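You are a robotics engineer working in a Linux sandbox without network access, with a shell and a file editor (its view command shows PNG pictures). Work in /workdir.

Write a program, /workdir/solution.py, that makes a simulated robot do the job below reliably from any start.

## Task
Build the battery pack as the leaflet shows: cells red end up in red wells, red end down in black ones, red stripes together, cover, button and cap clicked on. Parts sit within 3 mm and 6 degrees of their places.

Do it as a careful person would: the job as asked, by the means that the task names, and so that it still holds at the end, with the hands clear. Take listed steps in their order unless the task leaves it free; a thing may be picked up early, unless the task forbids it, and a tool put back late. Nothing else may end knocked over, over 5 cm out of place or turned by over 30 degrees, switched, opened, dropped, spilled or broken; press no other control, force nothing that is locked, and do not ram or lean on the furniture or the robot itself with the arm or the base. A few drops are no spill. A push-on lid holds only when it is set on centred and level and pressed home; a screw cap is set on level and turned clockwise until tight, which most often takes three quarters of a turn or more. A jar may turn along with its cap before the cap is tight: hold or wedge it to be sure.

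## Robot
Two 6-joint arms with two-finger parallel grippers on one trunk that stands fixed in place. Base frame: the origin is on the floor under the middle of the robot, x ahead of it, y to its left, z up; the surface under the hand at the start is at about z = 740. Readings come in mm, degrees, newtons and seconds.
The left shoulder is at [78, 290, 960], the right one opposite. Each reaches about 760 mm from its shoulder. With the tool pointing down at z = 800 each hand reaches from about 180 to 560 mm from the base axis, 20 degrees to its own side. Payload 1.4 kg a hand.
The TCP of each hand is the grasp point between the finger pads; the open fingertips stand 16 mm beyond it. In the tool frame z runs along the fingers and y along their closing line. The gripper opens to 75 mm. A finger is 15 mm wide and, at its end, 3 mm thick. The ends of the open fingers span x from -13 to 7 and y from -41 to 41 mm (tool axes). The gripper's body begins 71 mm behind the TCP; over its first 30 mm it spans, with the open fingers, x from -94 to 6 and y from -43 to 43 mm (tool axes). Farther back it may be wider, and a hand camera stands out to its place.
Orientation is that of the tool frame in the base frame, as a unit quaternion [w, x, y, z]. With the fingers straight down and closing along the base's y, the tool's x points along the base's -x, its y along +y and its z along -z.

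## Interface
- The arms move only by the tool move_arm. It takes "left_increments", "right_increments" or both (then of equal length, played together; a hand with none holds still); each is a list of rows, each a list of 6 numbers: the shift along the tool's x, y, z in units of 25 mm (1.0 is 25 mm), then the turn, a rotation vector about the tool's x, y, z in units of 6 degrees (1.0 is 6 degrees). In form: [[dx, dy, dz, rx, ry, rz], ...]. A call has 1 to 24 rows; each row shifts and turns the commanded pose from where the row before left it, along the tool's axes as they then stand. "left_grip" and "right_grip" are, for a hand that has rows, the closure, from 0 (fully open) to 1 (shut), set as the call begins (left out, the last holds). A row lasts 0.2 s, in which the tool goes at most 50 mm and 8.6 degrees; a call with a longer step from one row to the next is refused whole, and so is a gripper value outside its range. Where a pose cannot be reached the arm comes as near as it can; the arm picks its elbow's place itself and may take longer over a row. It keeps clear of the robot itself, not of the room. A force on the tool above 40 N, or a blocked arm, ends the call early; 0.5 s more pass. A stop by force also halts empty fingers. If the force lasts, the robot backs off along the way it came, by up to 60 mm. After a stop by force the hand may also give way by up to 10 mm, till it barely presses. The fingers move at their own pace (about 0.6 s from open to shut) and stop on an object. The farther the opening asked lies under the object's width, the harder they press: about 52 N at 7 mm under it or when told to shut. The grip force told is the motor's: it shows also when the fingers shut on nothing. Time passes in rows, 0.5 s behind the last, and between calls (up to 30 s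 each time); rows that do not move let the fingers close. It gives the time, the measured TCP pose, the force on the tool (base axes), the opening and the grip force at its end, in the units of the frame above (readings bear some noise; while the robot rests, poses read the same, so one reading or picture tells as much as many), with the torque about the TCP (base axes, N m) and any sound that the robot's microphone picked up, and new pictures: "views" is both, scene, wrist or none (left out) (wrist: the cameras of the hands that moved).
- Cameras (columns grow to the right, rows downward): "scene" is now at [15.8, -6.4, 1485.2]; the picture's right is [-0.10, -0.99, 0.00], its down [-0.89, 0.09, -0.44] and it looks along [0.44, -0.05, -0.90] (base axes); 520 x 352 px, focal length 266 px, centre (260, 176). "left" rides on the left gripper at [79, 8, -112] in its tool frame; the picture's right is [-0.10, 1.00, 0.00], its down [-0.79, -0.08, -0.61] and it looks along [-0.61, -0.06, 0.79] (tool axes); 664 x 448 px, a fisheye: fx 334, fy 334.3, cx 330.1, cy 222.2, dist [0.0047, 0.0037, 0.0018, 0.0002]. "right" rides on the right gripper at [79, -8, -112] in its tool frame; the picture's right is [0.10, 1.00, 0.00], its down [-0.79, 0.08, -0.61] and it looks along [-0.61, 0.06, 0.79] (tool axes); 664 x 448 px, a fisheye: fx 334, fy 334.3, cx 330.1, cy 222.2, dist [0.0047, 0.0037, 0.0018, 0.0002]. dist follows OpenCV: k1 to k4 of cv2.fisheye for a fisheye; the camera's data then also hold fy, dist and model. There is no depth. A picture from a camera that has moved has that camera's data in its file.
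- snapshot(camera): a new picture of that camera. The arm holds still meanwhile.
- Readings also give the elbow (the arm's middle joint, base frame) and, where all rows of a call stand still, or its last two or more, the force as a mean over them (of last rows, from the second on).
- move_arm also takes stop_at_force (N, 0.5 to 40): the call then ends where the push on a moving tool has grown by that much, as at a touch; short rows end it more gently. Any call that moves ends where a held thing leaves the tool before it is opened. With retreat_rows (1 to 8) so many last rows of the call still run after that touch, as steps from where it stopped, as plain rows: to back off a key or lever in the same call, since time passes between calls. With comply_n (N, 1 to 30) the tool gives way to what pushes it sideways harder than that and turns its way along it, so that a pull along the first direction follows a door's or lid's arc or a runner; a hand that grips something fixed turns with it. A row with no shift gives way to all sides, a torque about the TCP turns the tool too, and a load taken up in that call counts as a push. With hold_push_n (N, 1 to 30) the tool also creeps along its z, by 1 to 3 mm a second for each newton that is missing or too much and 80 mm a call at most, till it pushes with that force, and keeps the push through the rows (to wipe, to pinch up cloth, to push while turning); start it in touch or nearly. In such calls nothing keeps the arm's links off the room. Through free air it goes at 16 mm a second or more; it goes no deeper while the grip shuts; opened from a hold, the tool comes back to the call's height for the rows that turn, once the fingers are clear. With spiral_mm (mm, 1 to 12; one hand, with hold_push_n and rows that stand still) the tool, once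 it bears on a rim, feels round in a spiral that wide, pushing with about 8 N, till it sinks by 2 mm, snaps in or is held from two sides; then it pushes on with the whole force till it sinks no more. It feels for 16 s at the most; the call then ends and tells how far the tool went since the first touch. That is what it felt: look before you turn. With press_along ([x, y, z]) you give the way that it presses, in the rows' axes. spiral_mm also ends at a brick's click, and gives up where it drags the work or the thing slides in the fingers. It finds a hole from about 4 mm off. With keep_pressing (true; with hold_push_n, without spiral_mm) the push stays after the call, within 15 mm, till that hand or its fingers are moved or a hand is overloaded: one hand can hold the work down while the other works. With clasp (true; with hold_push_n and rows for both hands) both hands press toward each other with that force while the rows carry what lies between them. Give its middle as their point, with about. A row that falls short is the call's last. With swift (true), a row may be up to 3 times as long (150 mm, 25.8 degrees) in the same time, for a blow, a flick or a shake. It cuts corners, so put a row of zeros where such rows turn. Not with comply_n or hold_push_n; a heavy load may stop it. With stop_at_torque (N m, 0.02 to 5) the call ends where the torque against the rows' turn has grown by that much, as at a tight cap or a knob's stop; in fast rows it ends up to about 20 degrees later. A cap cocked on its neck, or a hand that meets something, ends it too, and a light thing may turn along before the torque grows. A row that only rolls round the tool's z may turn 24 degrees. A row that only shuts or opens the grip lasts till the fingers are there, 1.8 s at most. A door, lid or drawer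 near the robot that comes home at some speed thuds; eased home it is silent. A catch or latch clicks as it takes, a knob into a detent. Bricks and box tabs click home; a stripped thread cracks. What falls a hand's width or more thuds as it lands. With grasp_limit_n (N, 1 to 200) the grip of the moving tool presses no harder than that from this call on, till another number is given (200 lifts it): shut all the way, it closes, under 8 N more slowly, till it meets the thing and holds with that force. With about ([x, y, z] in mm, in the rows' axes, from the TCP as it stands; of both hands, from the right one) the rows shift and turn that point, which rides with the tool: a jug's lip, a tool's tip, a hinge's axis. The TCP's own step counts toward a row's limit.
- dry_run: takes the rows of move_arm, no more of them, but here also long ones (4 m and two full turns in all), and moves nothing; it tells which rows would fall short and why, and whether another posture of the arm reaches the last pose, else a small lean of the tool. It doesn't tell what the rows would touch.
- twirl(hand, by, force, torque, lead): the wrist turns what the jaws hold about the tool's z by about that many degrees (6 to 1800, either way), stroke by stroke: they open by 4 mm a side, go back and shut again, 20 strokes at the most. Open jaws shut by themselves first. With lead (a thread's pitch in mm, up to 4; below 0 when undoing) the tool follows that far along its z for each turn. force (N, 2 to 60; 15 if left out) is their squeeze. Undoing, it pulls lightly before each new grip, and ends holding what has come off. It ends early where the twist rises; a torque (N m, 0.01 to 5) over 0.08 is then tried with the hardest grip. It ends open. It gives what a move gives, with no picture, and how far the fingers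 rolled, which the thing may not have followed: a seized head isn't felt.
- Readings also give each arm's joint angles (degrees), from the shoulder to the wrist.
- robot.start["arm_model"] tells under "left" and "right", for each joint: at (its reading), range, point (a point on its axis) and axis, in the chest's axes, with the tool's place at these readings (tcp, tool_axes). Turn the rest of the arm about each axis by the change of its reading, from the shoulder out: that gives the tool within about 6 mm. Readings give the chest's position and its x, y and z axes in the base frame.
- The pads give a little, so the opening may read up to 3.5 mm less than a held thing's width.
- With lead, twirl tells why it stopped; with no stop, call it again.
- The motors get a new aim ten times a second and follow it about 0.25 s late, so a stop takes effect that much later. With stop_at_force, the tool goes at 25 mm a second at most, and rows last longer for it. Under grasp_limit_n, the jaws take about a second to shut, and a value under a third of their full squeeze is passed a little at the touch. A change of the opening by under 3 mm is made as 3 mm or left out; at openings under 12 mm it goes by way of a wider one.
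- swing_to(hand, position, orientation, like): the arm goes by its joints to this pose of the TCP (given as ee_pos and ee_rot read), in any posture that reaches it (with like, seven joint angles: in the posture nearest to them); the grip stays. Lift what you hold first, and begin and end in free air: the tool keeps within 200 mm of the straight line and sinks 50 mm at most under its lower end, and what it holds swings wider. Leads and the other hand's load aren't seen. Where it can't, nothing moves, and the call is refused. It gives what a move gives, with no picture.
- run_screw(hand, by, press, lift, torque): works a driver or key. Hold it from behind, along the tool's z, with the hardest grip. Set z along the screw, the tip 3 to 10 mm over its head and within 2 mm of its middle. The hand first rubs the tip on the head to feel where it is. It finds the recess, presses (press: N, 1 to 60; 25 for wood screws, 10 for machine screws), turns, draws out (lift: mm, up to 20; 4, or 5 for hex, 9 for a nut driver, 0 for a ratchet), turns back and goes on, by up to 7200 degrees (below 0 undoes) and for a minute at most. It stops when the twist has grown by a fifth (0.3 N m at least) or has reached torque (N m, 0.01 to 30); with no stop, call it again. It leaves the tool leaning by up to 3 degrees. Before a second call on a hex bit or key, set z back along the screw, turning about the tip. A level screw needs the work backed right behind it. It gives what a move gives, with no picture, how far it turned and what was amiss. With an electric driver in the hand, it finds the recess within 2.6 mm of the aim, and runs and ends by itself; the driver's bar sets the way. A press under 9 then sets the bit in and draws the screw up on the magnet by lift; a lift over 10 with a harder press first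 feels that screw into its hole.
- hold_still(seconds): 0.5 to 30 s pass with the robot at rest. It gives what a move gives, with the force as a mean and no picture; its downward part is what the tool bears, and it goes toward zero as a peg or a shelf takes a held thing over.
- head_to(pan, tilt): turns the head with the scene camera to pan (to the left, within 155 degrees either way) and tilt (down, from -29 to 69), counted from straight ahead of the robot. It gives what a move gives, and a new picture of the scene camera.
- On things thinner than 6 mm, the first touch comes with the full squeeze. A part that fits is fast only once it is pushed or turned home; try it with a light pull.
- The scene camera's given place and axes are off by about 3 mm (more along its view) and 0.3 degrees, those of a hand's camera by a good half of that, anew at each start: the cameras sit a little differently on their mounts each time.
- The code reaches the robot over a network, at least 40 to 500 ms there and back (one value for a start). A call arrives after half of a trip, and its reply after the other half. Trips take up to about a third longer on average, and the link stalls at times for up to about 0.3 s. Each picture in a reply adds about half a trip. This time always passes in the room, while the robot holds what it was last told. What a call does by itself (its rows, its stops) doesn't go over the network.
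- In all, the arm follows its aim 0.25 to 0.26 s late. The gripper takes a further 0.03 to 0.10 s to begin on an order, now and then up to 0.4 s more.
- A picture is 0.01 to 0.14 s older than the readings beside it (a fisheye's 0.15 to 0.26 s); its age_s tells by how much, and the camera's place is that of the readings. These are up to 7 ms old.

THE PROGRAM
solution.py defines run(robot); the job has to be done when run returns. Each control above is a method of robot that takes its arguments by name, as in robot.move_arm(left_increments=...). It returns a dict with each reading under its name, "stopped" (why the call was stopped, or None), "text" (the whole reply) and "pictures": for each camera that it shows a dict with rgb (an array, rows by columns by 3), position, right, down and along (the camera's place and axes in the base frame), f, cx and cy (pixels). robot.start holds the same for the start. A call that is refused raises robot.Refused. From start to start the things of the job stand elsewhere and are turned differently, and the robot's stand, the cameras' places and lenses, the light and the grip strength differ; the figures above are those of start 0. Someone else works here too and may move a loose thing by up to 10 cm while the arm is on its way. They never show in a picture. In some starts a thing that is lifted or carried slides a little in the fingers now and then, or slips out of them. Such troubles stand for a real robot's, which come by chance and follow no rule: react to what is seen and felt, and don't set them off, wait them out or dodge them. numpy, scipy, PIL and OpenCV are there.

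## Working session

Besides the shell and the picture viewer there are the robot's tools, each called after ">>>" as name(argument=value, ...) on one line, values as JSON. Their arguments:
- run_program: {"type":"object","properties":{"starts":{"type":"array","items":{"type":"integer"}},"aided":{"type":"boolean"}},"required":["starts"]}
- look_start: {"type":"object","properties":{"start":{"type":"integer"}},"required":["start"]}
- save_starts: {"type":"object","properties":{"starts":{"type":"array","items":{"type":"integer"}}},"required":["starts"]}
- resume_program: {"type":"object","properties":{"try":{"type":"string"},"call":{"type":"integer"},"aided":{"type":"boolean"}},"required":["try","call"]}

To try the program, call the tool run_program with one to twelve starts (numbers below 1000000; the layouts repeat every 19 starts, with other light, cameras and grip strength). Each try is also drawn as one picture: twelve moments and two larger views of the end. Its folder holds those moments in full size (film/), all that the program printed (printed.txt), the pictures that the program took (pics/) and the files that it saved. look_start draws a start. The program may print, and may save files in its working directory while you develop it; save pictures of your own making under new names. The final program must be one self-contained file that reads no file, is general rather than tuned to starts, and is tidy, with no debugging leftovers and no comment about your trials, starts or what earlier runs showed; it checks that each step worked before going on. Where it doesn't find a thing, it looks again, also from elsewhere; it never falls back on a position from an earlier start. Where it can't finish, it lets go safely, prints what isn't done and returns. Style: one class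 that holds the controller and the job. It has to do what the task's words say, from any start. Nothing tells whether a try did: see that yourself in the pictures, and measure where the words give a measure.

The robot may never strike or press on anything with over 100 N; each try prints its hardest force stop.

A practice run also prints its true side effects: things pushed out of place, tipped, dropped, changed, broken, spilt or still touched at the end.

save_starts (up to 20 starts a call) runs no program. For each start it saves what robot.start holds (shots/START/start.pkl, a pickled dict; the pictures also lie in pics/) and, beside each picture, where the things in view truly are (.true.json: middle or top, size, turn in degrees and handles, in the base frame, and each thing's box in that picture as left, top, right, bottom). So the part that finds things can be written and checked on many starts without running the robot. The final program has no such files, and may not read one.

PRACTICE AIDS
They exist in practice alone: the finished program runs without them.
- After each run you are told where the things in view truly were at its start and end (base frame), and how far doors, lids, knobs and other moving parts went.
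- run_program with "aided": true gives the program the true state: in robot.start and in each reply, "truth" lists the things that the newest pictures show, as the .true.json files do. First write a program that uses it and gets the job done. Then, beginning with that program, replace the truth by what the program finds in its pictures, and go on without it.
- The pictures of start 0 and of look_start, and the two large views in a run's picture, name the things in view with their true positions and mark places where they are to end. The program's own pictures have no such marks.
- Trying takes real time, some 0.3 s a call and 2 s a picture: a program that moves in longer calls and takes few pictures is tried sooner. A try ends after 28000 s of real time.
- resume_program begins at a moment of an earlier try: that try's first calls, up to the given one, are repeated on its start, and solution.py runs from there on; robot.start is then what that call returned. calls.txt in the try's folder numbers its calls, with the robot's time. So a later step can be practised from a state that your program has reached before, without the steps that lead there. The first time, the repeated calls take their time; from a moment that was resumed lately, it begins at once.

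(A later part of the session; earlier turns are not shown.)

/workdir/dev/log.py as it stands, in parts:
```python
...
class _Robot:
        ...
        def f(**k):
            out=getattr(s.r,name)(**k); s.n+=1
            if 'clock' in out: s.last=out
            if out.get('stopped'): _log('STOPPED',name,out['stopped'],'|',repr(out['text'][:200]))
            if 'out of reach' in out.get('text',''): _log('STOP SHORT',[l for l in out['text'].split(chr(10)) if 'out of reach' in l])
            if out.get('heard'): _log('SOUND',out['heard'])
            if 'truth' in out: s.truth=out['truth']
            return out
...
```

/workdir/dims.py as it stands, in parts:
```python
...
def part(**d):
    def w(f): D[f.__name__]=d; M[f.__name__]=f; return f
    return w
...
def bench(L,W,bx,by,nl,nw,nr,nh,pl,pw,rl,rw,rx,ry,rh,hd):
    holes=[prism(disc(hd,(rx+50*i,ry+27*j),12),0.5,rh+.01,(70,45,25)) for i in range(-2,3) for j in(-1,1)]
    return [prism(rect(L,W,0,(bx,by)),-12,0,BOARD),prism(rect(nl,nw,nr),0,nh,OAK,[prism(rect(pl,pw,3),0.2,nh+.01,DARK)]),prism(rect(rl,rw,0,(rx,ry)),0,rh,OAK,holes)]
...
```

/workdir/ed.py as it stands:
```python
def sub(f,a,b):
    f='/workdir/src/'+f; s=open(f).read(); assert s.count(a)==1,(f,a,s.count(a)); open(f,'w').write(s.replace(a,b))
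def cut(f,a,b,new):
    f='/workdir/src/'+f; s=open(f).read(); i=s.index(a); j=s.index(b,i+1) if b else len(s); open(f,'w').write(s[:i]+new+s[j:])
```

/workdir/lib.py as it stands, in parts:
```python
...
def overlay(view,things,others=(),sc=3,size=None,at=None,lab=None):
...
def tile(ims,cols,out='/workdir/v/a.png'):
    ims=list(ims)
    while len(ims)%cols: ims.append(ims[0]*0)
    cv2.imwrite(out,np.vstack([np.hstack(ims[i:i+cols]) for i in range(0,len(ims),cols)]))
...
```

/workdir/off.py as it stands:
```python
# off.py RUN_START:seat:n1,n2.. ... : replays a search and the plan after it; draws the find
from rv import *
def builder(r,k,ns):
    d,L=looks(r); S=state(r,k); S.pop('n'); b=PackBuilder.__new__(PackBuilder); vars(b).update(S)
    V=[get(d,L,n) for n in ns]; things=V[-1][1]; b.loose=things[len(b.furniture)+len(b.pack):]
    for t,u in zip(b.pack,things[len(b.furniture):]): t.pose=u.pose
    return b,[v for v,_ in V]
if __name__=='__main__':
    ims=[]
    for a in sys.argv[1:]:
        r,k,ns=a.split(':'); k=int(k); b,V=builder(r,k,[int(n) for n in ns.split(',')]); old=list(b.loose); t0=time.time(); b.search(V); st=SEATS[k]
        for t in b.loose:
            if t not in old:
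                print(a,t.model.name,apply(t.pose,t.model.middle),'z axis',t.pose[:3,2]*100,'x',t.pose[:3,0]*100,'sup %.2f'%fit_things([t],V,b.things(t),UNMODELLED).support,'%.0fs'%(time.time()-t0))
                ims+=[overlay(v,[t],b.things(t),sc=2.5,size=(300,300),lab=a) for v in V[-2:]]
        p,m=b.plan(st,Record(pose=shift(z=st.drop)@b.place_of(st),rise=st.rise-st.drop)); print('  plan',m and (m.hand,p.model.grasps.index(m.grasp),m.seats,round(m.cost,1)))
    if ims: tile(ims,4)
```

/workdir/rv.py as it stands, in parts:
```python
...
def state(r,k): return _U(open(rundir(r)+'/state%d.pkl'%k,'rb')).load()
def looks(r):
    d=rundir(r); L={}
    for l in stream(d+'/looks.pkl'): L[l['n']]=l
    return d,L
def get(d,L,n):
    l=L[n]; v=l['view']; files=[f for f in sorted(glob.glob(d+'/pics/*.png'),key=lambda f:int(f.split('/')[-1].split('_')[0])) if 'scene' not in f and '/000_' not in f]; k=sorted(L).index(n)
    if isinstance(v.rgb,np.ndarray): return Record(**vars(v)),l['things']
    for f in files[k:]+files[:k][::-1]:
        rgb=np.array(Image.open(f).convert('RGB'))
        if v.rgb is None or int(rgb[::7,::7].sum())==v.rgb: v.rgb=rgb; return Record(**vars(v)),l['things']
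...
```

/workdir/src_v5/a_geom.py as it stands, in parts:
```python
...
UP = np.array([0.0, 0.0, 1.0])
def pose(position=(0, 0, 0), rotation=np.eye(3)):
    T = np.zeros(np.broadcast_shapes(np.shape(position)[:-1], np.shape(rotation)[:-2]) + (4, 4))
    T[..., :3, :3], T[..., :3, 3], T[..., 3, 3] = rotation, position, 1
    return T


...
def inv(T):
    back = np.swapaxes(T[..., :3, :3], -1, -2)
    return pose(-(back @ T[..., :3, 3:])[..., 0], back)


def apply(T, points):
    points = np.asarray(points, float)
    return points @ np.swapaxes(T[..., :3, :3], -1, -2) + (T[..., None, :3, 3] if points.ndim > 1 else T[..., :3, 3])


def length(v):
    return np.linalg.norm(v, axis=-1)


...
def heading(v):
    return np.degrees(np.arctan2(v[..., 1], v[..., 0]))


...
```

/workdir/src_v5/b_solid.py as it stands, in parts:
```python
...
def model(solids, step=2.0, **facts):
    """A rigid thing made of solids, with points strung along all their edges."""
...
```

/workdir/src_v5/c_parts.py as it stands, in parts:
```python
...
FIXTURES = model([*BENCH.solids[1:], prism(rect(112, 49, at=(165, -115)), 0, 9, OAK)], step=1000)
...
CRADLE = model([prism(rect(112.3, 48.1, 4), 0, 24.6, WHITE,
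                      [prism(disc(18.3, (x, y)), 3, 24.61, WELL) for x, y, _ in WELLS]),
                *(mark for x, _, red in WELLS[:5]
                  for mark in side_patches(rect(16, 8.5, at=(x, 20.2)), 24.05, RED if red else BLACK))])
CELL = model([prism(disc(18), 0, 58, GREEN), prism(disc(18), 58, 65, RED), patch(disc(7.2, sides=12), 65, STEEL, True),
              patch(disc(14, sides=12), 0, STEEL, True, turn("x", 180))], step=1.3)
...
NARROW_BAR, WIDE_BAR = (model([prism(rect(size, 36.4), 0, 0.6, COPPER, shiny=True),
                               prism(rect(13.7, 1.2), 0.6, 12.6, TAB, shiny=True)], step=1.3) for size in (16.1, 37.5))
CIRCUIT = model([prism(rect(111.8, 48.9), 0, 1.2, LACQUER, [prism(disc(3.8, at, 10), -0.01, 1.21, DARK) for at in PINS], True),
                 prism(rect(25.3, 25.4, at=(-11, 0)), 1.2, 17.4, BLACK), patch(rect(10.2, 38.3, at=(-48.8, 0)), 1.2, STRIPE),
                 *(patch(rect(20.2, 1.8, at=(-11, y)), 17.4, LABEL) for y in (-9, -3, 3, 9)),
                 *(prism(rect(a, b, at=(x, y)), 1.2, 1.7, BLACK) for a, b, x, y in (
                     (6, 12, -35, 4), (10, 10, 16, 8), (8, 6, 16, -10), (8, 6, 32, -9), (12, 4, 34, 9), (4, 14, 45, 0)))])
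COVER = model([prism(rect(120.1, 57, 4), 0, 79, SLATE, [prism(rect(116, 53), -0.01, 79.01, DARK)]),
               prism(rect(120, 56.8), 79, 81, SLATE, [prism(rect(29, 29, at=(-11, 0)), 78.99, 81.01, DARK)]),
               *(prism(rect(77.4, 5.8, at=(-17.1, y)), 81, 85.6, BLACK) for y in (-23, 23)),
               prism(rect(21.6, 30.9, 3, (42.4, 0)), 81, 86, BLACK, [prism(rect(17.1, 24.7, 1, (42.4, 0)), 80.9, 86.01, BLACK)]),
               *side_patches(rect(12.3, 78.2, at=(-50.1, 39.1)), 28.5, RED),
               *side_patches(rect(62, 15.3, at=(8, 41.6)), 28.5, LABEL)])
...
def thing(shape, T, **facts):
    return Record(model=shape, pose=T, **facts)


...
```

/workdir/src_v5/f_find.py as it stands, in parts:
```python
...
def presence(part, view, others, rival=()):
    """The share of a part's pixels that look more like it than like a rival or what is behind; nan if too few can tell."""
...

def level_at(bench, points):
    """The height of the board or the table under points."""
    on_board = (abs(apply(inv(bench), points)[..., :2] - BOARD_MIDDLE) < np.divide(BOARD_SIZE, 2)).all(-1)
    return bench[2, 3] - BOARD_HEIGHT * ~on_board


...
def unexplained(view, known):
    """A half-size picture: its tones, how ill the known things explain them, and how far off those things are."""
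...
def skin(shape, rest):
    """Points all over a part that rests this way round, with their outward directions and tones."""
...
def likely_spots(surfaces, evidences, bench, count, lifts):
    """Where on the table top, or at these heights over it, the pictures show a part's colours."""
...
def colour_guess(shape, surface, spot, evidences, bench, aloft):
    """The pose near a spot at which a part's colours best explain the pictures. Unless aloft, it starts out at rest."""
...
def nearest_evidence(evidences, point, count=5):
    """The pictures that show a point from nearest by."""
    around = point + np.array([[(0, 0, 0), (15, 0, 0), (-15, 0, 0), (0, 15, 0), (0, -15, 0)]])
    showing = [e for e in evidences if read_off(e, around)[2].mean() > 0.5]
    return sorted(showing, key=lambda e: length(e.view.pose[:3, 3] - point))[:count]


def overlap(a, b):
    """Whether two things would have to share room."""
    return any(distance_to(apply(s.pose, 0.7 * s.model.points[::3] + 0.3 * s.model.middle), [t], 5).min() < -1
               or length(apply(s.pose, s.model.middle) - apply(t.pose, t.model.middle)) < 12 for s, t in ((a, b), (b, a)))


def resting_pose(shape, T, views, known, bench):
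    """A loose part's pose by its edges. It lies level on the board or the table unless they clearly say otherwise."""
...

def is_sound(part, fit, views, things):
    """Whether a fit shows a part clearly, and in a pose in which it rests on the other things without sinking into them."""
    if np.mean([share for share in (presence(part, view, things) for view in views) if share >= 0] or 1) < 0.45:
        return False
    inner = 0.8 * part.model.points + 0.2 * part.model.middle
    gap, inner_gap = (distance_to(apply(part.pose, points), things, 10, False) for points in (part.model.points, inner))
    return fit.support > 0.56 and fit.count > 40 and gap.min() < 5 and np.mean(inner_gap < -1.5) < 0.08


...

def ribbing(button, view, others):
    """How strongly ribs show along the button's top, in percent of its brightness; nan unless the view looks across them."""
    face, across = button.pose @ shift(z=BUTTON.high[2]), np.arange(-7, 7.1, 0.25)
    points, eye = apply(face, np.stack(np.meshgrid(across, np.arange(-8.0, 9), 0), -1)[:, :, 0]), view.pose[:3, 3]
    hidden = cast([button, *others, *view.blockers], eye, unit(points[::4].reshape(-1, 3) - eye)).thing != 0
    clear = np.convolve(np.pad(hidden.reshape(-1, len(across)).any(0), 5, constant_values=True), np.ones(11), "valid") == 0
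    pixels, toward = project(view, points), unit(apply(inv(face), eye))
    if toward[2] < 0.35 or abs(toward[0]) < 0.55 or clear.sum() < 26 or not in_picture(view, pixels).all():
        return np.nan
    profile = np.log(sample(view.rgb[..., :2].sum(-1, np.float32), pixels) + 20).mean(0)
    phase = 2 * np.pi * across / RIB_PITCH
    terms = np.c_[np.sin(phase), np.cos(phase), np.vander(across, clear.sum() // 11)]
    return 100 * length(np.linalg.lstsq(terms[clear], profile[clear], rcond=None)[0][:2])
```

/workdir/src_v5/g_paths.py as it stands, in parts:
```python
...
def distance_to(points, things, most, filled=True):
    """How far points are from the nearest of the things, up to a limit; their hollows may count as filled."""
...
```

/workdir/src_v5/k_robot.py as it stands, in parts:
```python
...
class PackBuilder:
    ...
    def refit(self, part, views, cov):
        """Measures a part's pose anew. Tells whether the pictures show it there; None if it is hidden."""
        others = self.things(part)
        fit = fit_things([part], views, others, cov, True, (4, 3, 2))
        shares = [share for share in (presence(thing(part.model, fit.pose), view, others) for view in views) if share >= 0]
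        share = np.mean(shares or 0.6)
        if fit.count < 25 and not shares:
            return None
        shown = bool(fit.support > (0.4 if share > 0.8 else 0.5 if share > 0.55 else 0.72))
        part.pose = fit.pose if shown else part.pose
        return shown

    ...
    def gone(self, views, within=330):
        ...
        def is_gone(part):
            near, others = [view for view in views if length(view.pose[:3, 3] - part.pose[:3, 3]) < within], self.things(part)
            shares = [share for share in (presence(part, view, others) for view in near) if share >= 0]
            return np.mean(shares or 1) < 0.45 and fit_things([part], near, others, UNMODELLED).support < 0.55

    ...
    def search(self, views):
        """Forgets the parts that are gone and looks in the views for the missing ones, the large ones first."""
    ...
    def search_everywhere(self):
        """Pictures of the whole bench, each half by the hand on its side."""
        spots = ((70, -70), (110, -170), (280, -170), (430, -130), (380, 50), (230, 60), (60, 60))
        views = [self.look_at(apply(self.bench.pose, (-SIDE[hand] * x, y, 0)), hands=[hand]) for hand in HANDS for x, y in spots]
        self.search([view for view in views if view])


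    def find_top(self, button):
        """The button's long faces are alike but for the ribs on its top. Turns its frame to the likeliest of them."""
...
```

View /workdir/runs/026_start71/film.png

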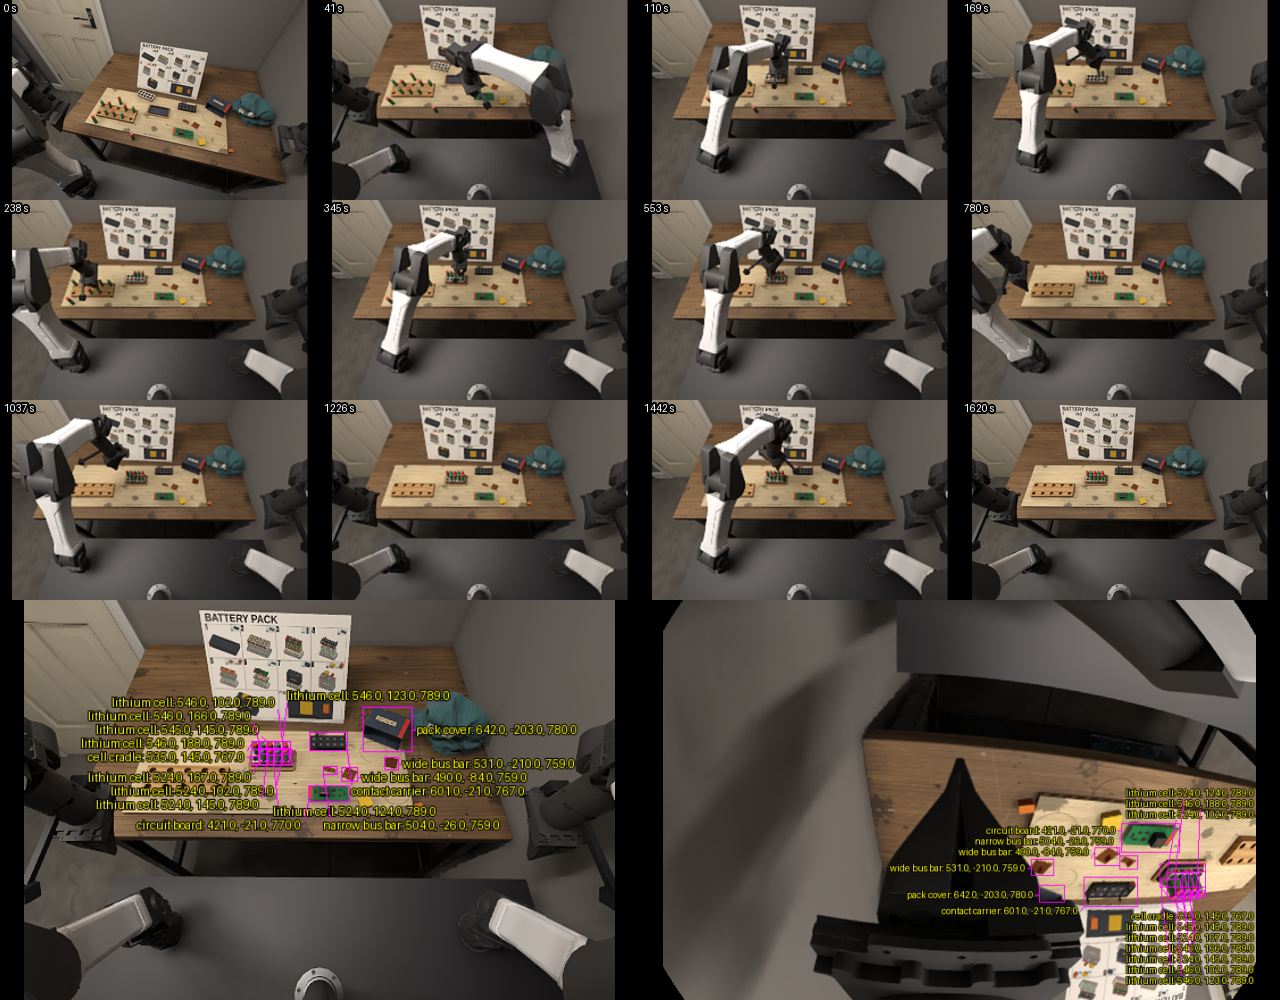

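```bash
cd /workdir && cat ex.sh; ./ex.sh 26 59 226 244 'glide' | cut -c1-150; echo; ./ex.sh 26 62 300 345 'glide|look' | cut -c1-150
```

```text
#!/bin/bash
# ex.sh RUN START FROM TO [exclude-regex]
awk -v a=$3 -v b=$4 '$1>=a && $1<=b' runs/$(printf %03d $1)_start$2/log.txt | grep -vE "${5:-^x}" | cut -c1-140 | sed -E 's/^([0-9]+) [0-9]+s +/\1 /; s/  */ /g; s/\[ /[/g'
226 look l 0.77/213 jump [-0.5 -0.7 0.4] held 0.95 [-1.3 -0.1 -0.2 -0. -0.2 0. ]
226 lower True height -1.0 off [0.2 -0.1]
228 jaws 9.2 -> 9.2, 0 N
229 look l 0.67/331 jump [0.3 0.2 -0.8] 
229 refit CARRIER 0.58/310/0.67 [-0. 0. 0. -0. 0. 0.] 
229 refit bar 0.92/180/1.00 [-0.4 -0.1 0.1 -1.4 -1.6 -0.3] 
229 sits True [-0.3 -0.1 0.1 -1.4 -1.6 -0.4] pack [nan nan nan nan nan nan nan nan nan nan nan nan 65. 94.]
229 == seat 14 wide bus bar
229 TAKE wide bus bar right grasp 0 w 1.2 skew -16 seats True cost 16.9 [171.2 61.9 0.4]
231 look r 0.67/387 jump [1.7 -2.3 0.7] 
231 refit bar 0.88/220/1.00 [-0.3 -1.1 0.3 0.8 -0.4 0.1] 
232 look r 0.73/325 jump [0.2 -0.6 -0.5] 
232 refit bar 0.77/220/1.00 [-0.2 0.1 0. -0.3 -0.2 0.1] 
234 jaws 0.0 -> 0.4, 52 N
235 look r 0.76/331 jump [-0.4 0. -0.1] held 0.77 [-0.2 0.1 2.2 0.1 -0.4 0.2]
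235 INSERT 14
236 look r 0.70/356 jump [-0.5 1. 0.5] held 0.73 [-2.3 -1.2 2.3 1.4 -13.4 1. ] SLID
236 refit CARRIER 0.72/251/0.70 [0.1 0. -0.1 0. -0.1 -0.1] 
236 SETBACK the wide bus bar has slid too far
236 SET DOWN [215.6 68.6 -0. ] [0. 0. 1.]
237 look r 0.68/374 jump [-0.5 -0.1 0.2] held 0.79 [-0.2 0.1 2.7 0.8 0.7 -0.6] SLID
240 jaws 15.2 -> 15.5, 0 N
241 look r 0.68/339 jump [0.3 0.8 -0.3] 
241 refit bar 0.92/186/1.00 [2.9 0.6 0.4 0.5 -1.1 0.2] 
241 TAKE wide bus bar right grasp 2 w 1.2 skew 0 seats False cost 17.2 [214.9 71.6 0.4]
242 look r 0.70/459 jump [0.3 -1.3 0.5] 
242 refit bar 0.86/193/1.00 [0.1 1.1 0.2 -0.3 -0.2 -0.5] 
243 look r 0.70/313 jump [0.3 -0.9 -0.3] 
243 refit bar 0.83/191/1.00 [-0.1 -1.1 0. 0. 0. -0.2] 

301 refit COVER 0.81/699/0.97 [0.1 0. -0. 0. -0.1 -0.1] 
302 lower False height 5.4 off [-0.4 4.5]
303 push 4 N moved [-0.5 0.5 0.3 -0.1 0.7 -0.1] F [0 0 3]
305 refit COVER 0.81/693/0.98 [0.1 -0. 0. 0. -0.1 0.1] 
306 lower True height -0.0 off [-0.5 -0.5]
307 push 15 N moved [-1. 0.2 0.3 -0.3 0.1 0. ] F [0 -1 2]
308 push 24 N moved [0.4 -0.3 0.2 -0.1 0. -0. ] F [1 1 3]
309 push 30 N moved [0.7 -1.4 -0.2 0.1 0.1 0. ] F [-2 -1 2]
311 jaws 24.1 -> 24.6, 0 N
312 refit COVER 0.87/669/0.94 [0.1 -0. -0. -0. -0.1 -0. ] 
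312 refit BUTTON 0.77/114/0.97 [-0.1 0.4 -0.4 0.4 -1.1 0.1] 
312 sits True [-0.3 0.4 -0.4 0.4 -1.1 0.1] pack [nan nan nan nan nan nan nan nan nan nan nan nan nan nan nan nan nan 94.]
312 PRESS ON
316 push 15 N moved [-1.1 0. -0.2 0.2 -0.1 0. ] F [3 0 2]
317 push 24 N moved [-0.1 0.7 -0.3 0.8 0.4 0.2] F [-4 3 1]
318 push 30 N moved [-0. -0.7 -0.1 0.7 0. 0.4] F [-2 2 4]
319 SETBACK the button did not click
320 refit BUTTON 0.90/107/0.98 [0. 0.1 0.2 0. -0.7 1.5] 
320 ribs 0.1
320 ribs 0.6
322 refit BUTTON 0.82/121/0.93 [0.1 -0.6 -0. -0.6 -0.4 -3. ] 
322 ribs 0.1
322 ribs 1.8
322 TOP [0. -0. -1.]
322 TAKE button right grasp 48 w 16.1 skew 0 seats False cost 23.7 [42.3 -0.2 112.4]
323 refit BUTTON 0.63/132/0.94 [-1.8 0.3 0. 0. 1. 1.6] 
324 refit BUTTON 0.64/122/0.88 [0.9 -0. -0.3 -0. 0.6 -0.4] 
326 jaws 0.0 -> 14.8, 56 N
327 SET DOWN [310.6 -132.2 11.9] [0. 1. 0.]
331 jaws 30.1 -> 29.7, 0 N
332 refit BUTTON 0.85/130/0.55 [-0.4 1.6 0.1 0.4 -0.2 0.2] 
333 refit BUTTON 0.67/131/1.00 [0.1 -0.1 0.1 -0.5 -0.1 0.2] 
333 ribs 7.1
333 TOP [-0. 1. -0.]
333 TAKE button right grasp 39 w 16.1 skew 0 seats True cost 6.8 [309. -132.4 12.2]
334 refit BUTTON 0.81/90/1.00 [-0. 0.3 0.6 0.3 0.2 -0.1] 
335 refit BUTTON 0.80/90/0.99 [0. 0. 0.3 0.3 0. -0.4] 
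337 jaws 0.0 -> 14.8, 57 N
338 INSERT 17
340 refit COVER 0.83/650/0.97 [-0.1 -0.1 0.1 -0. -0.1 -0.2] 
341 refit COVER 0.80/571/0.93 [-0.1 -0.1 0. -0. -0.1 -0.1] 
342 lower False height 4.1 off [0.3 1.5]
343 push 4 N moved [-1.7 -1.2 -2.1 -0.1 1.7 0.2] F [1 1 2]
344 lower True height 1.6 off [0. 0.8]
345 push 15 N moved [1.2 -1.8 0.1 0.3 -0.3 -0.2] F [1 2 1]
```

```bash
cd /workdir && ./ex.sh 26 65 207 222 'glide' | cut -c1-150;  ./ex.sh 26 65 280 294 'glide|look' | cut -c1-150; echo; ./ex.sh 26 66 176 200 'xx' | cut -c1-150; echo;  ./ex.sh 26 68 209 220 'glide' | cut -c1-150
```

```text
207 jaws 9.2 -> 9.0, 0 N
208 look r 0.70/373 jump [-0.5 0.5 -0.3] 
208 refit CARRIER 0.62/481/0.89 [0. 0. -0.2 -0.1 0. -0.1] 
208 refit bar 0.90/191/0.96 [-0.6 1.9 0.2 0.1 1.5 -0.1] 
210 look l 0.80/483 jump [-0.4 1.3 0.3] 
210 refit CARRIER 0.70/415/0.90 [-0.5 0. -0. -0. 0. -0.1] 
210 refit bar 0.88/419/0.99 [-0.4 -0.3 0.3 -0.2 -1.4 -0.3] 
210 sits True [-0.5 1.6 0.6 -0.2 0.1 -0.2] pack [nan nan 91. nan nan nan nan 89. nan nan nan nan 86. 99.]
210 == seat 14 wide bus bar
210 SETBACK no wide bus bar can be taken
212 look r 0.79/201 jump [-0.8 -1.4 0.2] 
213 look r 0.92/58 jump [0.4 0.4 -0. ] 
213 search: missing ['wide bus bar'] cpu 1
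214 look r 0.71/479 jump [0.2 0.1 -0.7] 
214 search: missing [] cpu 7
214 TAKE wide bus bar right grasp 21 w 36.4 skew 0 seats False cost 62.6 [327. -123.4 11.4]
215 look r 0.88/102 jump [-0.7 -0.6 0.1] 
215 refit bar 0.20/143/nan [-2.2 0.6 -0.9 -0.2 0.1 -0.2] NOT SHOWN
215 SETBACK the wide bus bar is not where it was
216 look r 0.72/610 jump [0.8 -0.1 0.6] 
217 look r 0.75/536 jump [0.2 0.4 0.1] 
217 search: missing [] cpu 8
217 TAKE wide bus bar right grasp 6 w 1.2 skew 0 seats True cost 6.6 [319. -129.8 0.8]
218 look r 0.90/121 jump [-1. -0.4 -0.4] 
218 refit bar 0.65/199/0.99 [0.1 0.1 -0.3 -0.1 0.9 -0.2] 
219 look r 0.91/134 jump [-0.1 -0.2 0.1] 
219 refit bar 0.64/181/0.99 [0.2 0. -0.2 -0.1 0.2 -0.3] 
221 jaws 0.0 -> 0.4, 56 N
222 look r 0.90/146 jump [0.1 0.5 -0. ] held 0.78 [-1. 0.2 -0. 0.1 -0.5 0.1]
222 INSERT 14
280 SET DOWN [295.2 -73.5 8. ] [1. 0. 0.]
284 jaws 29.5 -> 30.0, 0 N
285 refit BUTTON 0.73/98/0.99 [-0.4 0.2 1.4 -1.1 1.2 -0. ] 
286 refit BUTTON 0.70/120/1.00 [0.4 0.7 -1.6 -1.4 -1. -0.1] 
286 ribs 3.5
286 ribs 0.2
286 TOP [0.2 -1. 0. ]
286 TAKE button right grasp 87 w 23.9 skew 0 seats True cost 8.1 [294.2 -73.5 7.5]
287 refit BUTTON 0.57/114/0.20 [-0. -0.5 0.8 2. 0.2 -0.3] NOT SHOWN
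287 SETBACK the button is not where it was
289 search: missing [] cpu 7
290 refit BUTTON 0.75/140/0.99 [0.5 0.3 -0.5 -0.5 -0.3 0.9] 
290 ribs 2.8
290 ribs 0.3
292 refit BUTTON 0.80/128/0.99 [0.3 0.3 0.3 -0.3 0.4 -0.3] 
292 ribs 5.0
292 ribs 0.2
292 TOP [0. 0. 1.]
292 TAKE button right grasp 18 w 16.1 skew 0 seats True cost 2.9 [301.8 -71.8 0.3]
293 refit BUTTON 0.83/121/0.99 [0.2 -0.3 -0.6 -0. -0.5 -0.4] 
294 refit BUTTON 0.70/132/0.98 [0.3 -0.1 -0.3 0.1 0.2 0.2] 

177 look r 0.88/68 jump [-1.4 0.1 -0.3] 
177 refit NARROW_BAR 0.65/145/nan [-0.5 0.6 -1.3 1.1 -2.1 -0.3] 
178 glide miss [1.8 -0. 2.5] F [1 -1 0]
178 look r 0.88/65 jump [-0.7 0. 0.1] 
178 refit NARROW_BAR 0.67/108/nan [0.2 0.3 -0.6 0.3 -0.4 0.4] 
179 glide miss [0.2 -0.4 1. ] F [-4 0 2]
180 jaws 0.0 -> 0.3, 57 N
181 glide miss [-0.8 1.1 -2. ] F [0 0 -2]
181 look r 0.88/70 jump [0.3 -0. 0. ] held 0.68 [1.7 0.2 5.7 -2.2 2.4 -1.3] SLID
181 INSERT 12
182 look r 0.80/174 jump [-1.4 -1.3 0.3] held 0.91 [2.2 0.1 4.9 -2.3 2.7 -1.3]
182 refit CARRIER 0.68/74/0.65 [-0.1 0. 0. 0. -0. -0.5] 
183 glide miss [0.6 -0.2 -1.8] F [0 0 1]
183 look r 0.79/183 jump [0.2 0.4 0.1] held 0.92 [2.6 0.1 4.3 -2.3 2.9 -1.2]
183 refit CARRIER 0.74/79/0.89 [0.2 0. -0.2 -0. -0. 0.4] 
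184 glide miss [1.5 1.1 3.6] F [-2 -1 1]
184 look r 0.72/199 jump [-1.1 1.7 0.4] held 0.86 [2.5 0.1 4.3 -2.4 2.8 -1.3]
184 lower True height 1.1 off [-2.8 0.6]
186 jaws 9.2 -> 8.6, 0 N
187 glide miss [-0. -0. 0.] F [1 0 0]
187 look r 0.69/243 jump [-0.8 -0.5 -0.7] 
187 refit CARRIER 0.55/201/0.81 [-0.1 -0.1 -0.1 0. -0. -0.5] 
187 refit NARROW_BAR 0.75/145/1.00 [1.1 3.3 2.7 0.4 -1. 0. ] 
188 look r 0.74/593 jump [-0.3 1.8 0.2] 
188 refit CARRIER 0.77/556/0.96 [0.1 -0. -0. -0. -0. -0.1] 
188 refit NARROW_BAR 0.81/307/0.86 [-0. 0.1 1.2 -0.8 0.1 -0.2] 
188 sits False [0.6 3.4 3.9 -0.4 -0.9 0.3] pack [nan nan nan nan nan nan nan nan nan nan nan nan 86.]
188 SETBACK the narrow bus bar does not sit in its place
188 TAKE narrow bus bar left grasp 0 w 1.2 skew 0 seats True cost 13.2 [-48. -0.2 76.2]
190 look l 0.73/446 jump [1.9 1.3 -0.5] 
190 refit NARROW_BAR 0.78/164/1.00 [0.1 -0. -0.2 -0.2 0.4 -0.1] 
191 glide miss [1.2 -1.1 2.5] F [-1 0 0]
191 look l 0.73/425 jump [0.1 -0.3 0.1] 
191 refit NARROW_BAR 0.83/165/0.99 [0. -0.5 0.1 -0.3 0.4 0.3] 
192 glide miss [2.1 -0.9 0.6] F [-2 1 0]
193 jaws 0.0 -> 0.3, 54 N
194 glide miss [0.1 0.1 -1. ] F [0 0 0]
194 look l 0.74/448 jump [-0.5 -0.3 -0.6] held 0.85 [1.3 -0. -0.3 0. -1.5 0. ]
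194 INSERT 12
195 look l 0.69/429 jump [1. 0.2 1.1] held 0.83 [1.4 -0.1 -0.4 0.1 -2. -0.2]
195 refit CARRIER 0.76/439/0.89 [-0. 0.1 -0.1 -0. -0. -0. ] 
196 glide miss [0.2 0.3 -2.2] F [-2 1 0]
196 look l 0.70/447 jump [-0.5 0.1 -0.6] held 0.89 [1.5 -0.1 -0.4 0.1 -2.6 -0.2]
196 refit CARRIER 0.70/430/0.87 [0. 0.2 0. -0. -0. 0.1] 
197 glide miss [2.8 -1.5 5.7] F [-2 0 1]
197 look l 0.59/429 jump [-0.2 1.6 0.5] held 0.82 [1.2 -0.1 -0.5 0. 0.3 0.2]
197 lower False height 3.5 off [0.5 2.9]
198 push 4 N moved [-2.6 2. -3.3 -2.1 1.6 -0. ] F [0 0 2]
199 glide miss [1.3 -0.9 4. ] F [1 0 1]
199 look l 0.70/419 jump [-0.6 -1.5 -0.4] held 0.92 [1.1 -0.1 -0.6 -0. 1.3 0.2]
199 lower True height 0.8 off [2.5 0.6]

209 look r 0.78/393 jump [-0.5 1. -1. ] 
209 refit CARRIER 0.71/479/0.89 [-0.1 -0.1 0.1 0. 0. 0. ] 
209 refit bar 0.96/199/nan [-0.7 2.1 -0.9 0.1 -0.1 -0.2] 
210 look r 0.75/687 jump [0.1 -1.6 0.6] 
210 refit CARRIER 0.70/663/0.68 [-0.2 0. -0.1 -0. 0. -0.1] 
210 refit bar 0.93/424/0.94 [0.1 -0.8 1.3 -0.6 -0.5 -0.3] 
210 sits True [-0.3 1.4 0.4 -0.4 -0.6 -0.4] pack [nan nan 97. nan nan nan nan 77. nan nan nan nan 88. 98.]
210 == seat 14 wide bus bar
210 TAKE wide bus bar right grasp 2 w 1.2 skew 0 seats True cost 7.9 [101.1 -11.2 0. ]
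211 look r 0.81/194 jump [-1.4 0. 0.3] 
211 refit bar 0.91/195/1.00 [0.5 -0.8 0.3 1. -0.1 -0.3] 
212 look r 0.81/127 jump [0.5 -1.4 -0.2] 
212 refit bar 0.07/183/nan [-0.2 0.4 0.1 -0. 0. -0.3] NOT SHOWN
212 SETBACK the wide bus bar is not where it was
213 look r 0.75/664 jump [1.1 -0.3 -0.7] 
214 look r 0.76/655 jump [0.3 -0.7 -0.1] 
214 search: missing [] cpu 12
214 TAKE wide bus bar right grasp 54 w 37.5 skew 0 seats False cost 41.1 [171.3 39.4 11.8]
215 look r 0.64/406 jump [-1. 1.8 0.5] 
215 refit bar 0.37/138/0.78 [-1.1 0.5 -0.3 -0.7 0.5 -1.7] NOT SHOWN
215 SETBACK the wide bus bar is not where it was
216 look r 0.76/635 jump [0.4 0.5 -0.8] 
217 look r 0.90/243 jump [-0.8 -1.6 0.1] 
217 search: missing [] cpu 13
217 TAKE wide bus bar right grasp 4 w 1.2 skew 0 seats True cost 6.7 [169.1 32.3 0.3]
218 look r 0.91/68 jump [-1.5 -0. 0.3] 
218 refit bar 0.85/192/1.00 [0.2 0.5 0.2 0.6 0.7 -0.1] 
219 look r 0.88/46 jump [0.1 -1.6 -0.5] 
219 refit bar 0.84/187/1.00 [-0.1 -0. 0.1 0.1 -0.3 0.4] 
```

```bash
cd /workdir && cat > t6.py <<'E'
from off import *
S=state('26_65',14); S.pop('n'); b=PackBuilder.__new__(PackBuilder); vars(b).update(S)
for t in b.loose: print(t.model.name,apply(t.pose,t.model.middle),apply(inv(b.bench.pose),t.pose[:3,3]),t.pose[:3,2]*100,heading(t.pose[:3,0]))
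import builtins
for a in ('26_65:14:212,213,214','26_68:14:213,214'):
    r,k,ns=a.split(':'); k=int(k); b,V=builder(r,k,[int(n) for n in ns.split(',')]); old=list(b.loose)
    G=PackBuilder.search.__globals__; f=G['is_sound']
    def spy(part,fit,views,things):
        ok=f(part,fit,views,things); print('  ',ok,apply(inv(b.bench.pose)@part.pose,part.model.middle),part.pose[:3,2]*100,'sup %.2f n %d gain %.0f area %.0f'%(fit.support,fit.count,part.gain/fit.support**3,part.area),[round(float(presence(part,v,things)),2) for v in views]); return ok
    G['is_sound']=spy; b.search(V); G['is_sound']=f
    print(a,[(t.model.name,t.pose[:3,2]) for t in b.loose if t not in old])
E
python t6.py; grep -n "search\|SETB" runs/026_start65/log.txt | head -3
```

```text
cover [ 539.8 -230.2  773.3] [318.  165.8  23.3] [-31.2  95.    2.8] -161.64870388673884
circuit board [ 272.2 -117.9  766.8] [ 164.6 -115.1    9.2] [  0.6  -0.7 100. ] -89.88504045603642
cap [ 395.3 -314.1  755.2] [361.    7.8  -0. ] [  0.   0. 100.] 120.61995686766942
wide bus bar [ 507.  -310.3  755.8] [357.2 119.5   0.7] [  0.9  -0.8 100. ] -144.6407223286261
button [ 496.  -305.6  757.1] [346.2 104.1   8.2] [ 58.  -81.4   0.4] -49.339595820094495
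   True [ 321.6 -127.7   13.8] [ 35.6 -55.6 -75.1] sup 0.75 n 57 gain 4224 area 1419 [0.98]
   True [ 327.3 -123.4    5.2] [   0.1   -0.  -100. ] sup 0.68 n 174 gain 4220 area 1420 [0.94]
   True [ 327.3 -123.4    5.2] [   0.1   -0.1 -100. ] sup 0.68 n 174 gain 4219 area 1418 [0.94]
   True [ 327.3 -123.2    5.4] [   0.1   -0.2 -100. ] sup 0.74 n 174 gain 4207 area 1419 [0.95]
   True [ 327.4 -123.     5.6] [   0.1   -0.2 -100. ] sup 0.74 n 174 gain 4195 area 1414 [0.95]
   True [ 327.3 -123.4    5.2] [   0.1   -0.1 -100. ] sup 0.69 n 174 gain 4185 area 1413 [0.94]
   True [ 327.7 -123.1    5.6] [   0.1   -0.1 -100. ] sup 0.65 n 174 gain 4185 area 1409 [0.94]
   True [ 317.1 -123.1   12.2] [ 35.7 -56.7 -74.2] sup 0.68 n 45 gain 4166 area 1401 [nan]
   False [ 319.8 -129.4   11.5] [ 39.  -58.2 -71.4] sup 0.69 n 40 gain 4158 area 1401 [0.98]
   True [ 327.2 -123.3    5.3] [   0.1   -0.2 -100. ] sup 0.74 n 174 gain 4111 area 1375 [0.95]
   True [ 327.4 -123.1    5.6] [   0.1   -0.2 -100. ] sup 0.74 n 174 gain 4107 area 1373 [0.95]
   True [ 327.3 -123.2    5.5] [   0.1   -0.2 -100. ] sup 0.74 n 174 gain 4100 area 1372 [0.95]
   True [ 327.5 -123.     5.7] [   0.1   -0.2 -100. ] sup 0.74 n 174 gain 4041 area 1393 [0.95]
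   True [ 327.2 -123.2    5.4] [   0.1   -0.2 -100. ] sup 0.74 n 174 gain 4023 area 1369 [0.95]
   True [ 327.  -123.4    5.1] [   0.1   -0.2 -100. ] sup 0.74 n 174 gain 1815 area 1419 [0.95]
26_65:14:212,213,214 [('wide bus bar', array([ 0., -0., -1.]))]
   True [170.3  34.9   7.5] [-70.5  16.1 -69.1] sup 0.70 n 211 gain 3722 area 1362 [0.93, 0.99]
   False [169.1  32.2  -4.9] [   0.5    1.4 -100. ] sup 0.89 n 267 gain 3720 area 1362 [0.97, 0.92]
   False [169.2  32.1  -5.7] [ -9.1   0.  -99.6] sup 0.90 n 168 gain 3717 area 1352 [0.96, 0.91]
   False [165.1  25.6  16.8] [-83.8  54.6   0. ] sup 0.30 n 362 gain 3716 area 1376 [0.95, 0.98]
   False [168.8  30.5  -6.2] [-22.    2.5 -97.5] sup 0.68 n 168 gain 3716 area 1342 [1.0, 1.0]
   False [165.9  19.3   4.3] [-57.5  26.  -77.6] sup 0.59 n 183 gain 3706 area 1350 [0.98, 0.99]
   False [169.4  32.2  -4.9] [ -4.7  -2.2 -99.9] sup 0.90 n 155 gain 3705 area 1361 [0.97, 0.92]
   False [165.   16.3   8. ] [-68.3  28.9 -67.1] sup 0.53 n 206 gain 3693 area 1365 [1.0, 0.99]
   False [169.3  32.   -5. ] [ -4.5  -1.9 -99.9] sup 0.89 n 245 gain 3688 area 1362 [0.97, 0.92]
   True [170.4  35.    7.3] [-70.6  16.4 -68.9] sup 0.71 n 183 gain 3687 area 1366 [0.93, 0.99]
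   False [169.   31.7  -5.2] [ -4.4   2.1 -99.9] sup 0.90 n 159 gain 3680 area 1361 [0.97, 0.92]
   False [169.3  32.   -5. ] [ -4.4  -1.9 -99.9] sup 0.89 n 260 gain 3679 area 1361 [0.97, 0.92]
   True [170.4  34.9   7.4] [-70.5  16.3 -69. ] sup 0.69 n 183 gain 3669 area 1356 [0.94, 0.99]
   False [165.2  16.6   7.6] [-66.   30.1 -68.8] sup 0.54 n 202 gain 3625 area 1351 [1.0, 1.0]
   True [170.3  34.9   7.4] [-70.6  16.2 -69. ] sup 0.70 n 183 gain 1296 area 1362 [0.93, 0.99]
26_68:14:213,214 [('wide bus bar', array([-0.7,  0.2, -0.7]))]
15:19 64s search: missing [] cpu 58
445:210 613s SETBACK no wide bus bar can be taken
448:213 630s search: missing ['wide bus bar'] cpu 1
```

```bash
cd /workdir && cat > t7.py <<'E'
from off import *
r=sys.argv[1]; d,L=looks(r); S=state(r,0); ns=[n for n in sorted(L) if n<=S['n']]; print(ns)
S.pop('n'); b=PackBuilder.__new__(PackBuilder); vars(b).update(S); V=[get(d,L,n)[0] for n in ns]
b.loose=[t for t in b.loose if t.model in (COVER,CIRCUIT,CRADLE,CELL)]
G=PackBuilder.search.__globals__; f=G['is_sound']; ims=[]
def spy(part,fit,views,things):
    ok=f(part,fit,views,things); print('  ',part.model.name,ok,apply(inv(b.bench.pose)@part.pose,part.model.middle),part.pose[:3,2]*100,'sup %.2f n %d gain %.0f area %.0f'%(fit.support,fit.count,part.gain/fit.support**3,part.area),[round(float(presence(part,v,things)),2) for v in views])
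    if part.model is WIDE_BAR: ims.extend(overlay(v,[part],things,sc=3,size=(260,260)) for v in views[:3])
    return ok
G['is_sound']=spy; b.search(V); tile(ims[:15],6)
E
python t7.py 26_65
```

```text
[5, 6, 7, 8, 9, 10, 11, 13, 14, 15, 16, 17, 18, 19]
   contact carrier False [ 432.1 -114.6    4. ] [  0.   0. 100.] sup 0.46 n 1300 gain 10942 area 4712 [0.98, 0.89, 0.71]
   contact carrier True [ 432.9 -115.6    7.9] [ -0.1 -18.2  98.3] sup 0.69 n 1687 gain 9764 area 3856 [0.97, 0.94, 0.92]
   cap True [361.    7.8   6.3] [  0.   0. 100.] sup 0.70 n 612 gain 3333 area 1205 [0.95, 0.94, 0.94]
   wide bus bar True [301.9 -39.2   6.7] [ -0.1  -0.1 100. ] sup 0.78 n 781 gain 2623 area 1078 [nan, 1.0, 1.0]
   wide bus bar False [344.7 112.6  -5.6] [ -0.    0.1 100. ] sup 0.65 n 49 gain 1863 area 863 [0.93]
   wide bus bar True [357.2 119.6   7. ] [  0.9  -0.8 100. ] sup 0.58 n 675 gain 1609 area 891 [0.93, 0.99, 0.99]
   narrow bus bar True [184.   52.3   6.6] [  0.  -0. 100.] sup 0.76 n 651 gain 1471 area 575 [1.0, 1.0, 1.0]
   button False [ 321.6 -126.    -5.2] [ 60.9 -73.8 -29.2] sup 0.36 n 310 gain 681 area 465 [0.94, 0.0, 0.92]
   button False [ 325.1 -119.8   -3.1] [61.3 70.  36.6] sup 0.33 n 332 gain 680 area 499 [0.95, 0.0, 0.86]
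   button False [ 319.4 -122.3   -0.1] [ 20.2 -29.   93.6] sup 0.36 n 402 gain 669 area 517 [0.91, 0.0, 0.95]
   button False [ 319.2 -122.4    0. ] [-52.1  78.   34.6] sup 0.41 n 348 gain 663 area 515 [0.9, 0.0, 0.94]
   button False [ 319.7 -122.5   -0.3] [ 19.9 -29.   93.6] sup 0.36 n 450 gain 652 area 518 [0.92, 0.0, 0.95]
   button False [ 307.7 -126.7   11. ] [ 59.1 -74.  -32.1] sup 0.31 n 456 gain 600 area 487 [0.54, 0.0, 0.95]
   button False [352.  112.5   4. ] [-59.1  79.3 -14.6] sup 0.73 n 228 gain 344 area 372 [0.76, 0.83, 0.88]
   button False [351.9 112.4   4. ] [ 58.8 -79.7  13.9] sup 0.72 n 228 gain 330 area 385 [0.76, 0.83, 0.88]
   button True [352.5 108.6   8.3] [ 58.4 -81.2   0.4] sup 0.87 n 327 gain 302 area 445 [0.62, 0.7, 0.79]
   button True [352.5 108.6   8.3] [-58.4  81.2  -0.4] sup 0.87 n 326 gain 300 area 490 [0.62, 0.7, 0.79]
   button True [352.9 108.2   8.3] [ -0.2   0.1 100. ] sup 0.85 n 430 gain 289 area 467 [0.59, 0.68, 0.83]
   button True [352.9 108.2   8.3] [ -0.2   0.1 100. ] sup 0.85 n 427 gain 283 area 468 [0.59, 0.68, 0.83]
   button True [352.5 108.6   8.2] [ 58.  -81.4   0.4] sup 0.87 n 320 gain 199 area 445 [0.62, 0.7, 0.79]
```

View /workdir/v/a.png

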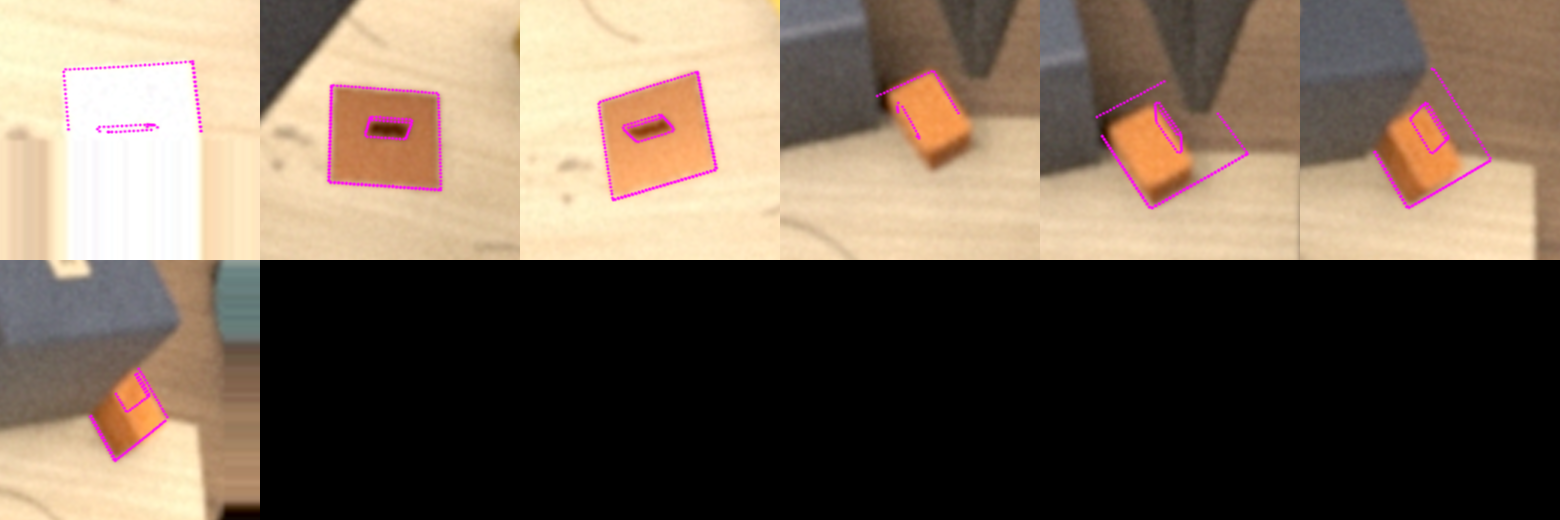

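```bash
cd /workdir && python - <<'E'
from ed import *
cut('f_find.py','def is_sound(','def ribbing(','''def is_sound(part, views, things):
    """Whether a part's colours show, and it rests on the other things without sinking into them."""
    inner = 0.8 * part.model.points + 0.2 * part.model.middle
    gap, inner_gap = (distance_to(apply(part.pose, points), things, 10, False) for points in (part.model.points, inner))
    return gap.min() < 5 and np.mean(inner_gap < -1.5) < 0.08 and not mean_presence(part, views, things) < 0.45


def find_parts(wanted, views, known, bench, thorough=False):
    """Looks for parts all over the table top; if thorough, in odd poses and on top of other things, too.

    wanted lists one model for each part.
    """
    evidences, guesses, found = [unexplained(view, known) for view in views], [], []

    def refine(guess):
        fit = max((resting_pose(guess.model, guess.pose @ T, guess.views[:4], known + found, bench)
                   for T in guess.model.lookalikes), key=lambda fit: fit.support)
        usual = any(fit.pose[2, :3] @ rest[2, :3] > 0.95 for rest in guess.model.rests)
        guess.pose, guess.gain = fit.pose, guess.gain * fit.support ** 3 * (1.3 if usual else 1)
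        clear = fit.support > (0.56 if thorough else 0.62) and fit.count > 40
        return clear and is_sound(guess, guess.views[:3], [*known, *found, thing(FIXTURES, bench)])

    for shape in {id(shape): shape for shape in wanted}.values():
        count = sum(w is shape for w in wanted)
        surfaces = [skin(shape, rest) for rest in shape.rests + shape.odd_rests * thorough]
        for aloft in (False, True)[:1 + thorough]:
            spots = likely_spots(surfaces, evidences, bench, count + 4, np.arange(10, 115, 17) if aloft else np.zeros(1))
            sights = [(spot, nearest_evidence(evidences, spot + UP * shape.high[2] * 0.7)) for spot in spots]
            for surface in surfaces:
                some = [colour_guess(shape, surface, spot, near, bench, aloft) for spot, near in sights if near]
                some = sorted((guess for guess in some if guess.gain > 0.4 * guess.area), key=lambda guess: -guess.gain)
                guesses += filter(refine, some[:count + 2]) if thorough else some
    for guess in sorted(guesses, key=lambda guess: -guess.gain):
        missing = sum(w is guess.model for w in wanted) - sum(t.model is guess.model for t in found)
        if missing and not any(overlap(guess, t) for t in found) and refine(guess):
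            found.append(thing(guess.model, guess.pose))
    return found


''')
sub('f_find.py','''def level_at(bench, points):''','''def mean_presence(part, views, others):
    """The mean over the views that can tell; nan if none can."""
    return np.mean([share for share in (presence(part, view, others) for view in views) if share >= 0] or np.nan)


def level_at(bench, points):''')
sub('k_robot.py','''        shares = [share for share in (presence(thing(part.model, fit.pose), view, others) for view in views) if share >= 0]
        share = np.mean(shares or 0.6)
        if fit.count < 25 and not shares:
            return None
        shown = bool(fit.support > (0.4 if share > 0.8 else 0.5 if share > 0.55 else 0.72))
''','''        share = mean_presence(thing(part.model, fit.pose), views, others)
        if fit.count < 25 and np.isnan(share):
            return None
        shown = bool(fit.support > (0.4 if share > 0.8 else 0.72 if share <= 0.55 else 0.5))
''')
sub('k_robot.py','''            shares = [share for share in (presence(part, view, others) for view in near) if share >= 0]
            return np.mean(shares or 1) < 0.45 and fit_things''','''            return mean_presence(part, near, others) < 0.45 and fit_things''')
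sub('k_robot.py','''if view])


    def find_top''','''if view])

    def find_top''')
E
./build.sh; cat > t8.py <<'E'
# replays the first survey of runs against the program's later takes
from off import *
for r in sys.argv[1:]:
    d,L=looks(r); S=state(r,0); ns=[n for n in sorted(L) if n<=S['n']]; t0=time.time()
    S.pop('n'); b=PackBuilder.__new__(PackBuilder); vars(b).update(S); V=[get(d,L,n)[0] for n in ns]; old=b.loose; b.loose=[]
    G=PackBuilder.search.__globals__; f=G['find_parts']; rounds=[]
    def spy(w,*a,**k):
        x=f(w,*a,**k); rounds.append(('T' if k['thorough'] else '')+str(len(x))+(str([t.model.name for t in x]) if k['thorough'] else '')); return x
    G['find_parts']=spy; b.search(V); G['find_parts']=f; msg=[]
    for t in b.loose:
        e=min([length(apply(t.pose,t.model.middle)-apply(u.pose,u.model.middle)) for u in old if u.model is t.model] or [999])
        if e>2: msg.append('%s %s z %s'%(t.model.name,apply(inv(b.bench.pose)@t.pose,t.model.middle),t.pose[:3,2]))
    print(r,len(b.loose),rounds,'%.0fs'%(time.time()-t0),msg,flush=True)
E
(python off.py 26_65:14:212,213,214 26_68:14:213,214 25_41:10:197,198 25_39:15:301,303 25_46:15:252,253 25_50:12:235,236 25_44:13:221,222 > v/o3.txt 2>&1 &) ; OMP_NUM_THREADS=1 python t8.py 26_65 26_58 26_59 26_60 26_62 26_63; cat v/o3.txt
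```

```text
2000 solution.py
26_65 19 ['2', '11', '6'] 43s ['wide bus bar [ 318.7 -130.     6.6] z [-0. -0.  1.]']
26_58 19 ['2', '11', '6'] 42s []
26_59 19 ['2', '11', '5', "T1['button']"] 54s []
26_60 19 ['2', '11', '6'] 39s []
26_62 19 ['2', '11', '5', "T1['wide bus bar']"] 51s []
26_63 19 ['2', '11', '6'] 40s []
26_65:14:212,213,214 wide bus bar [ 257.1 -272.2  755.2] z axis [  0.1  -0.1 100. ] x [85.4 52.  -0. ] sup 0.79 11s
  plan ('right', 7, np.True_, np.float64(6.8))
26_68:14:213,214 wide bus bar [ 516.4 -226.3  758.4] z axis [ -0.1  -0.  100. ] x [20.8 97.8  0. ] sup 0.88 18s
  plan ('right', 4, np.True_, np.float64(6.6))
25_41:10:197,198 cell [424.8  37.1 806.8] z axis [  8.7 -34.3  93.5] x [97.  24.2 -0.1] sup 0.71 11s
  plan ('left', 5, np.True_, np.float64(2.5))
25_39:15:301,303 circuit board [327.2 -28.9 766.1] z axis [ 10.3  25.2 -96.2] x [-30.2 -91.4 -27.1] sup 0.84 12s
  plan ('right', 30, np.False_, np.float64(64.0))
25_46:15:252,253 circuit board [368.7   8.2 854.2] z axis [ -0.8   0.5 100. ] x [   0.4 -100.     0.5] sup 0.83 8s
  plan ('left', 6, np.True_, np.float64(1.1))
25_50:12:235,236 narrow bus bar [368.9  50.8 760. ] z axis [100.   -1.5   0. ] x [   0.    0. -100.] sup 0.74 5s
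  plan None
25_44:13:221,222 wide bus bar [ 504.2 -334.5  749.5] z axis [-42.5 -55.1 -71.8] x [ 43.2  57.3 -69.6] sup 0.86 13s
  plan ('right', 0, np.True_, np.float64(15.0))
```

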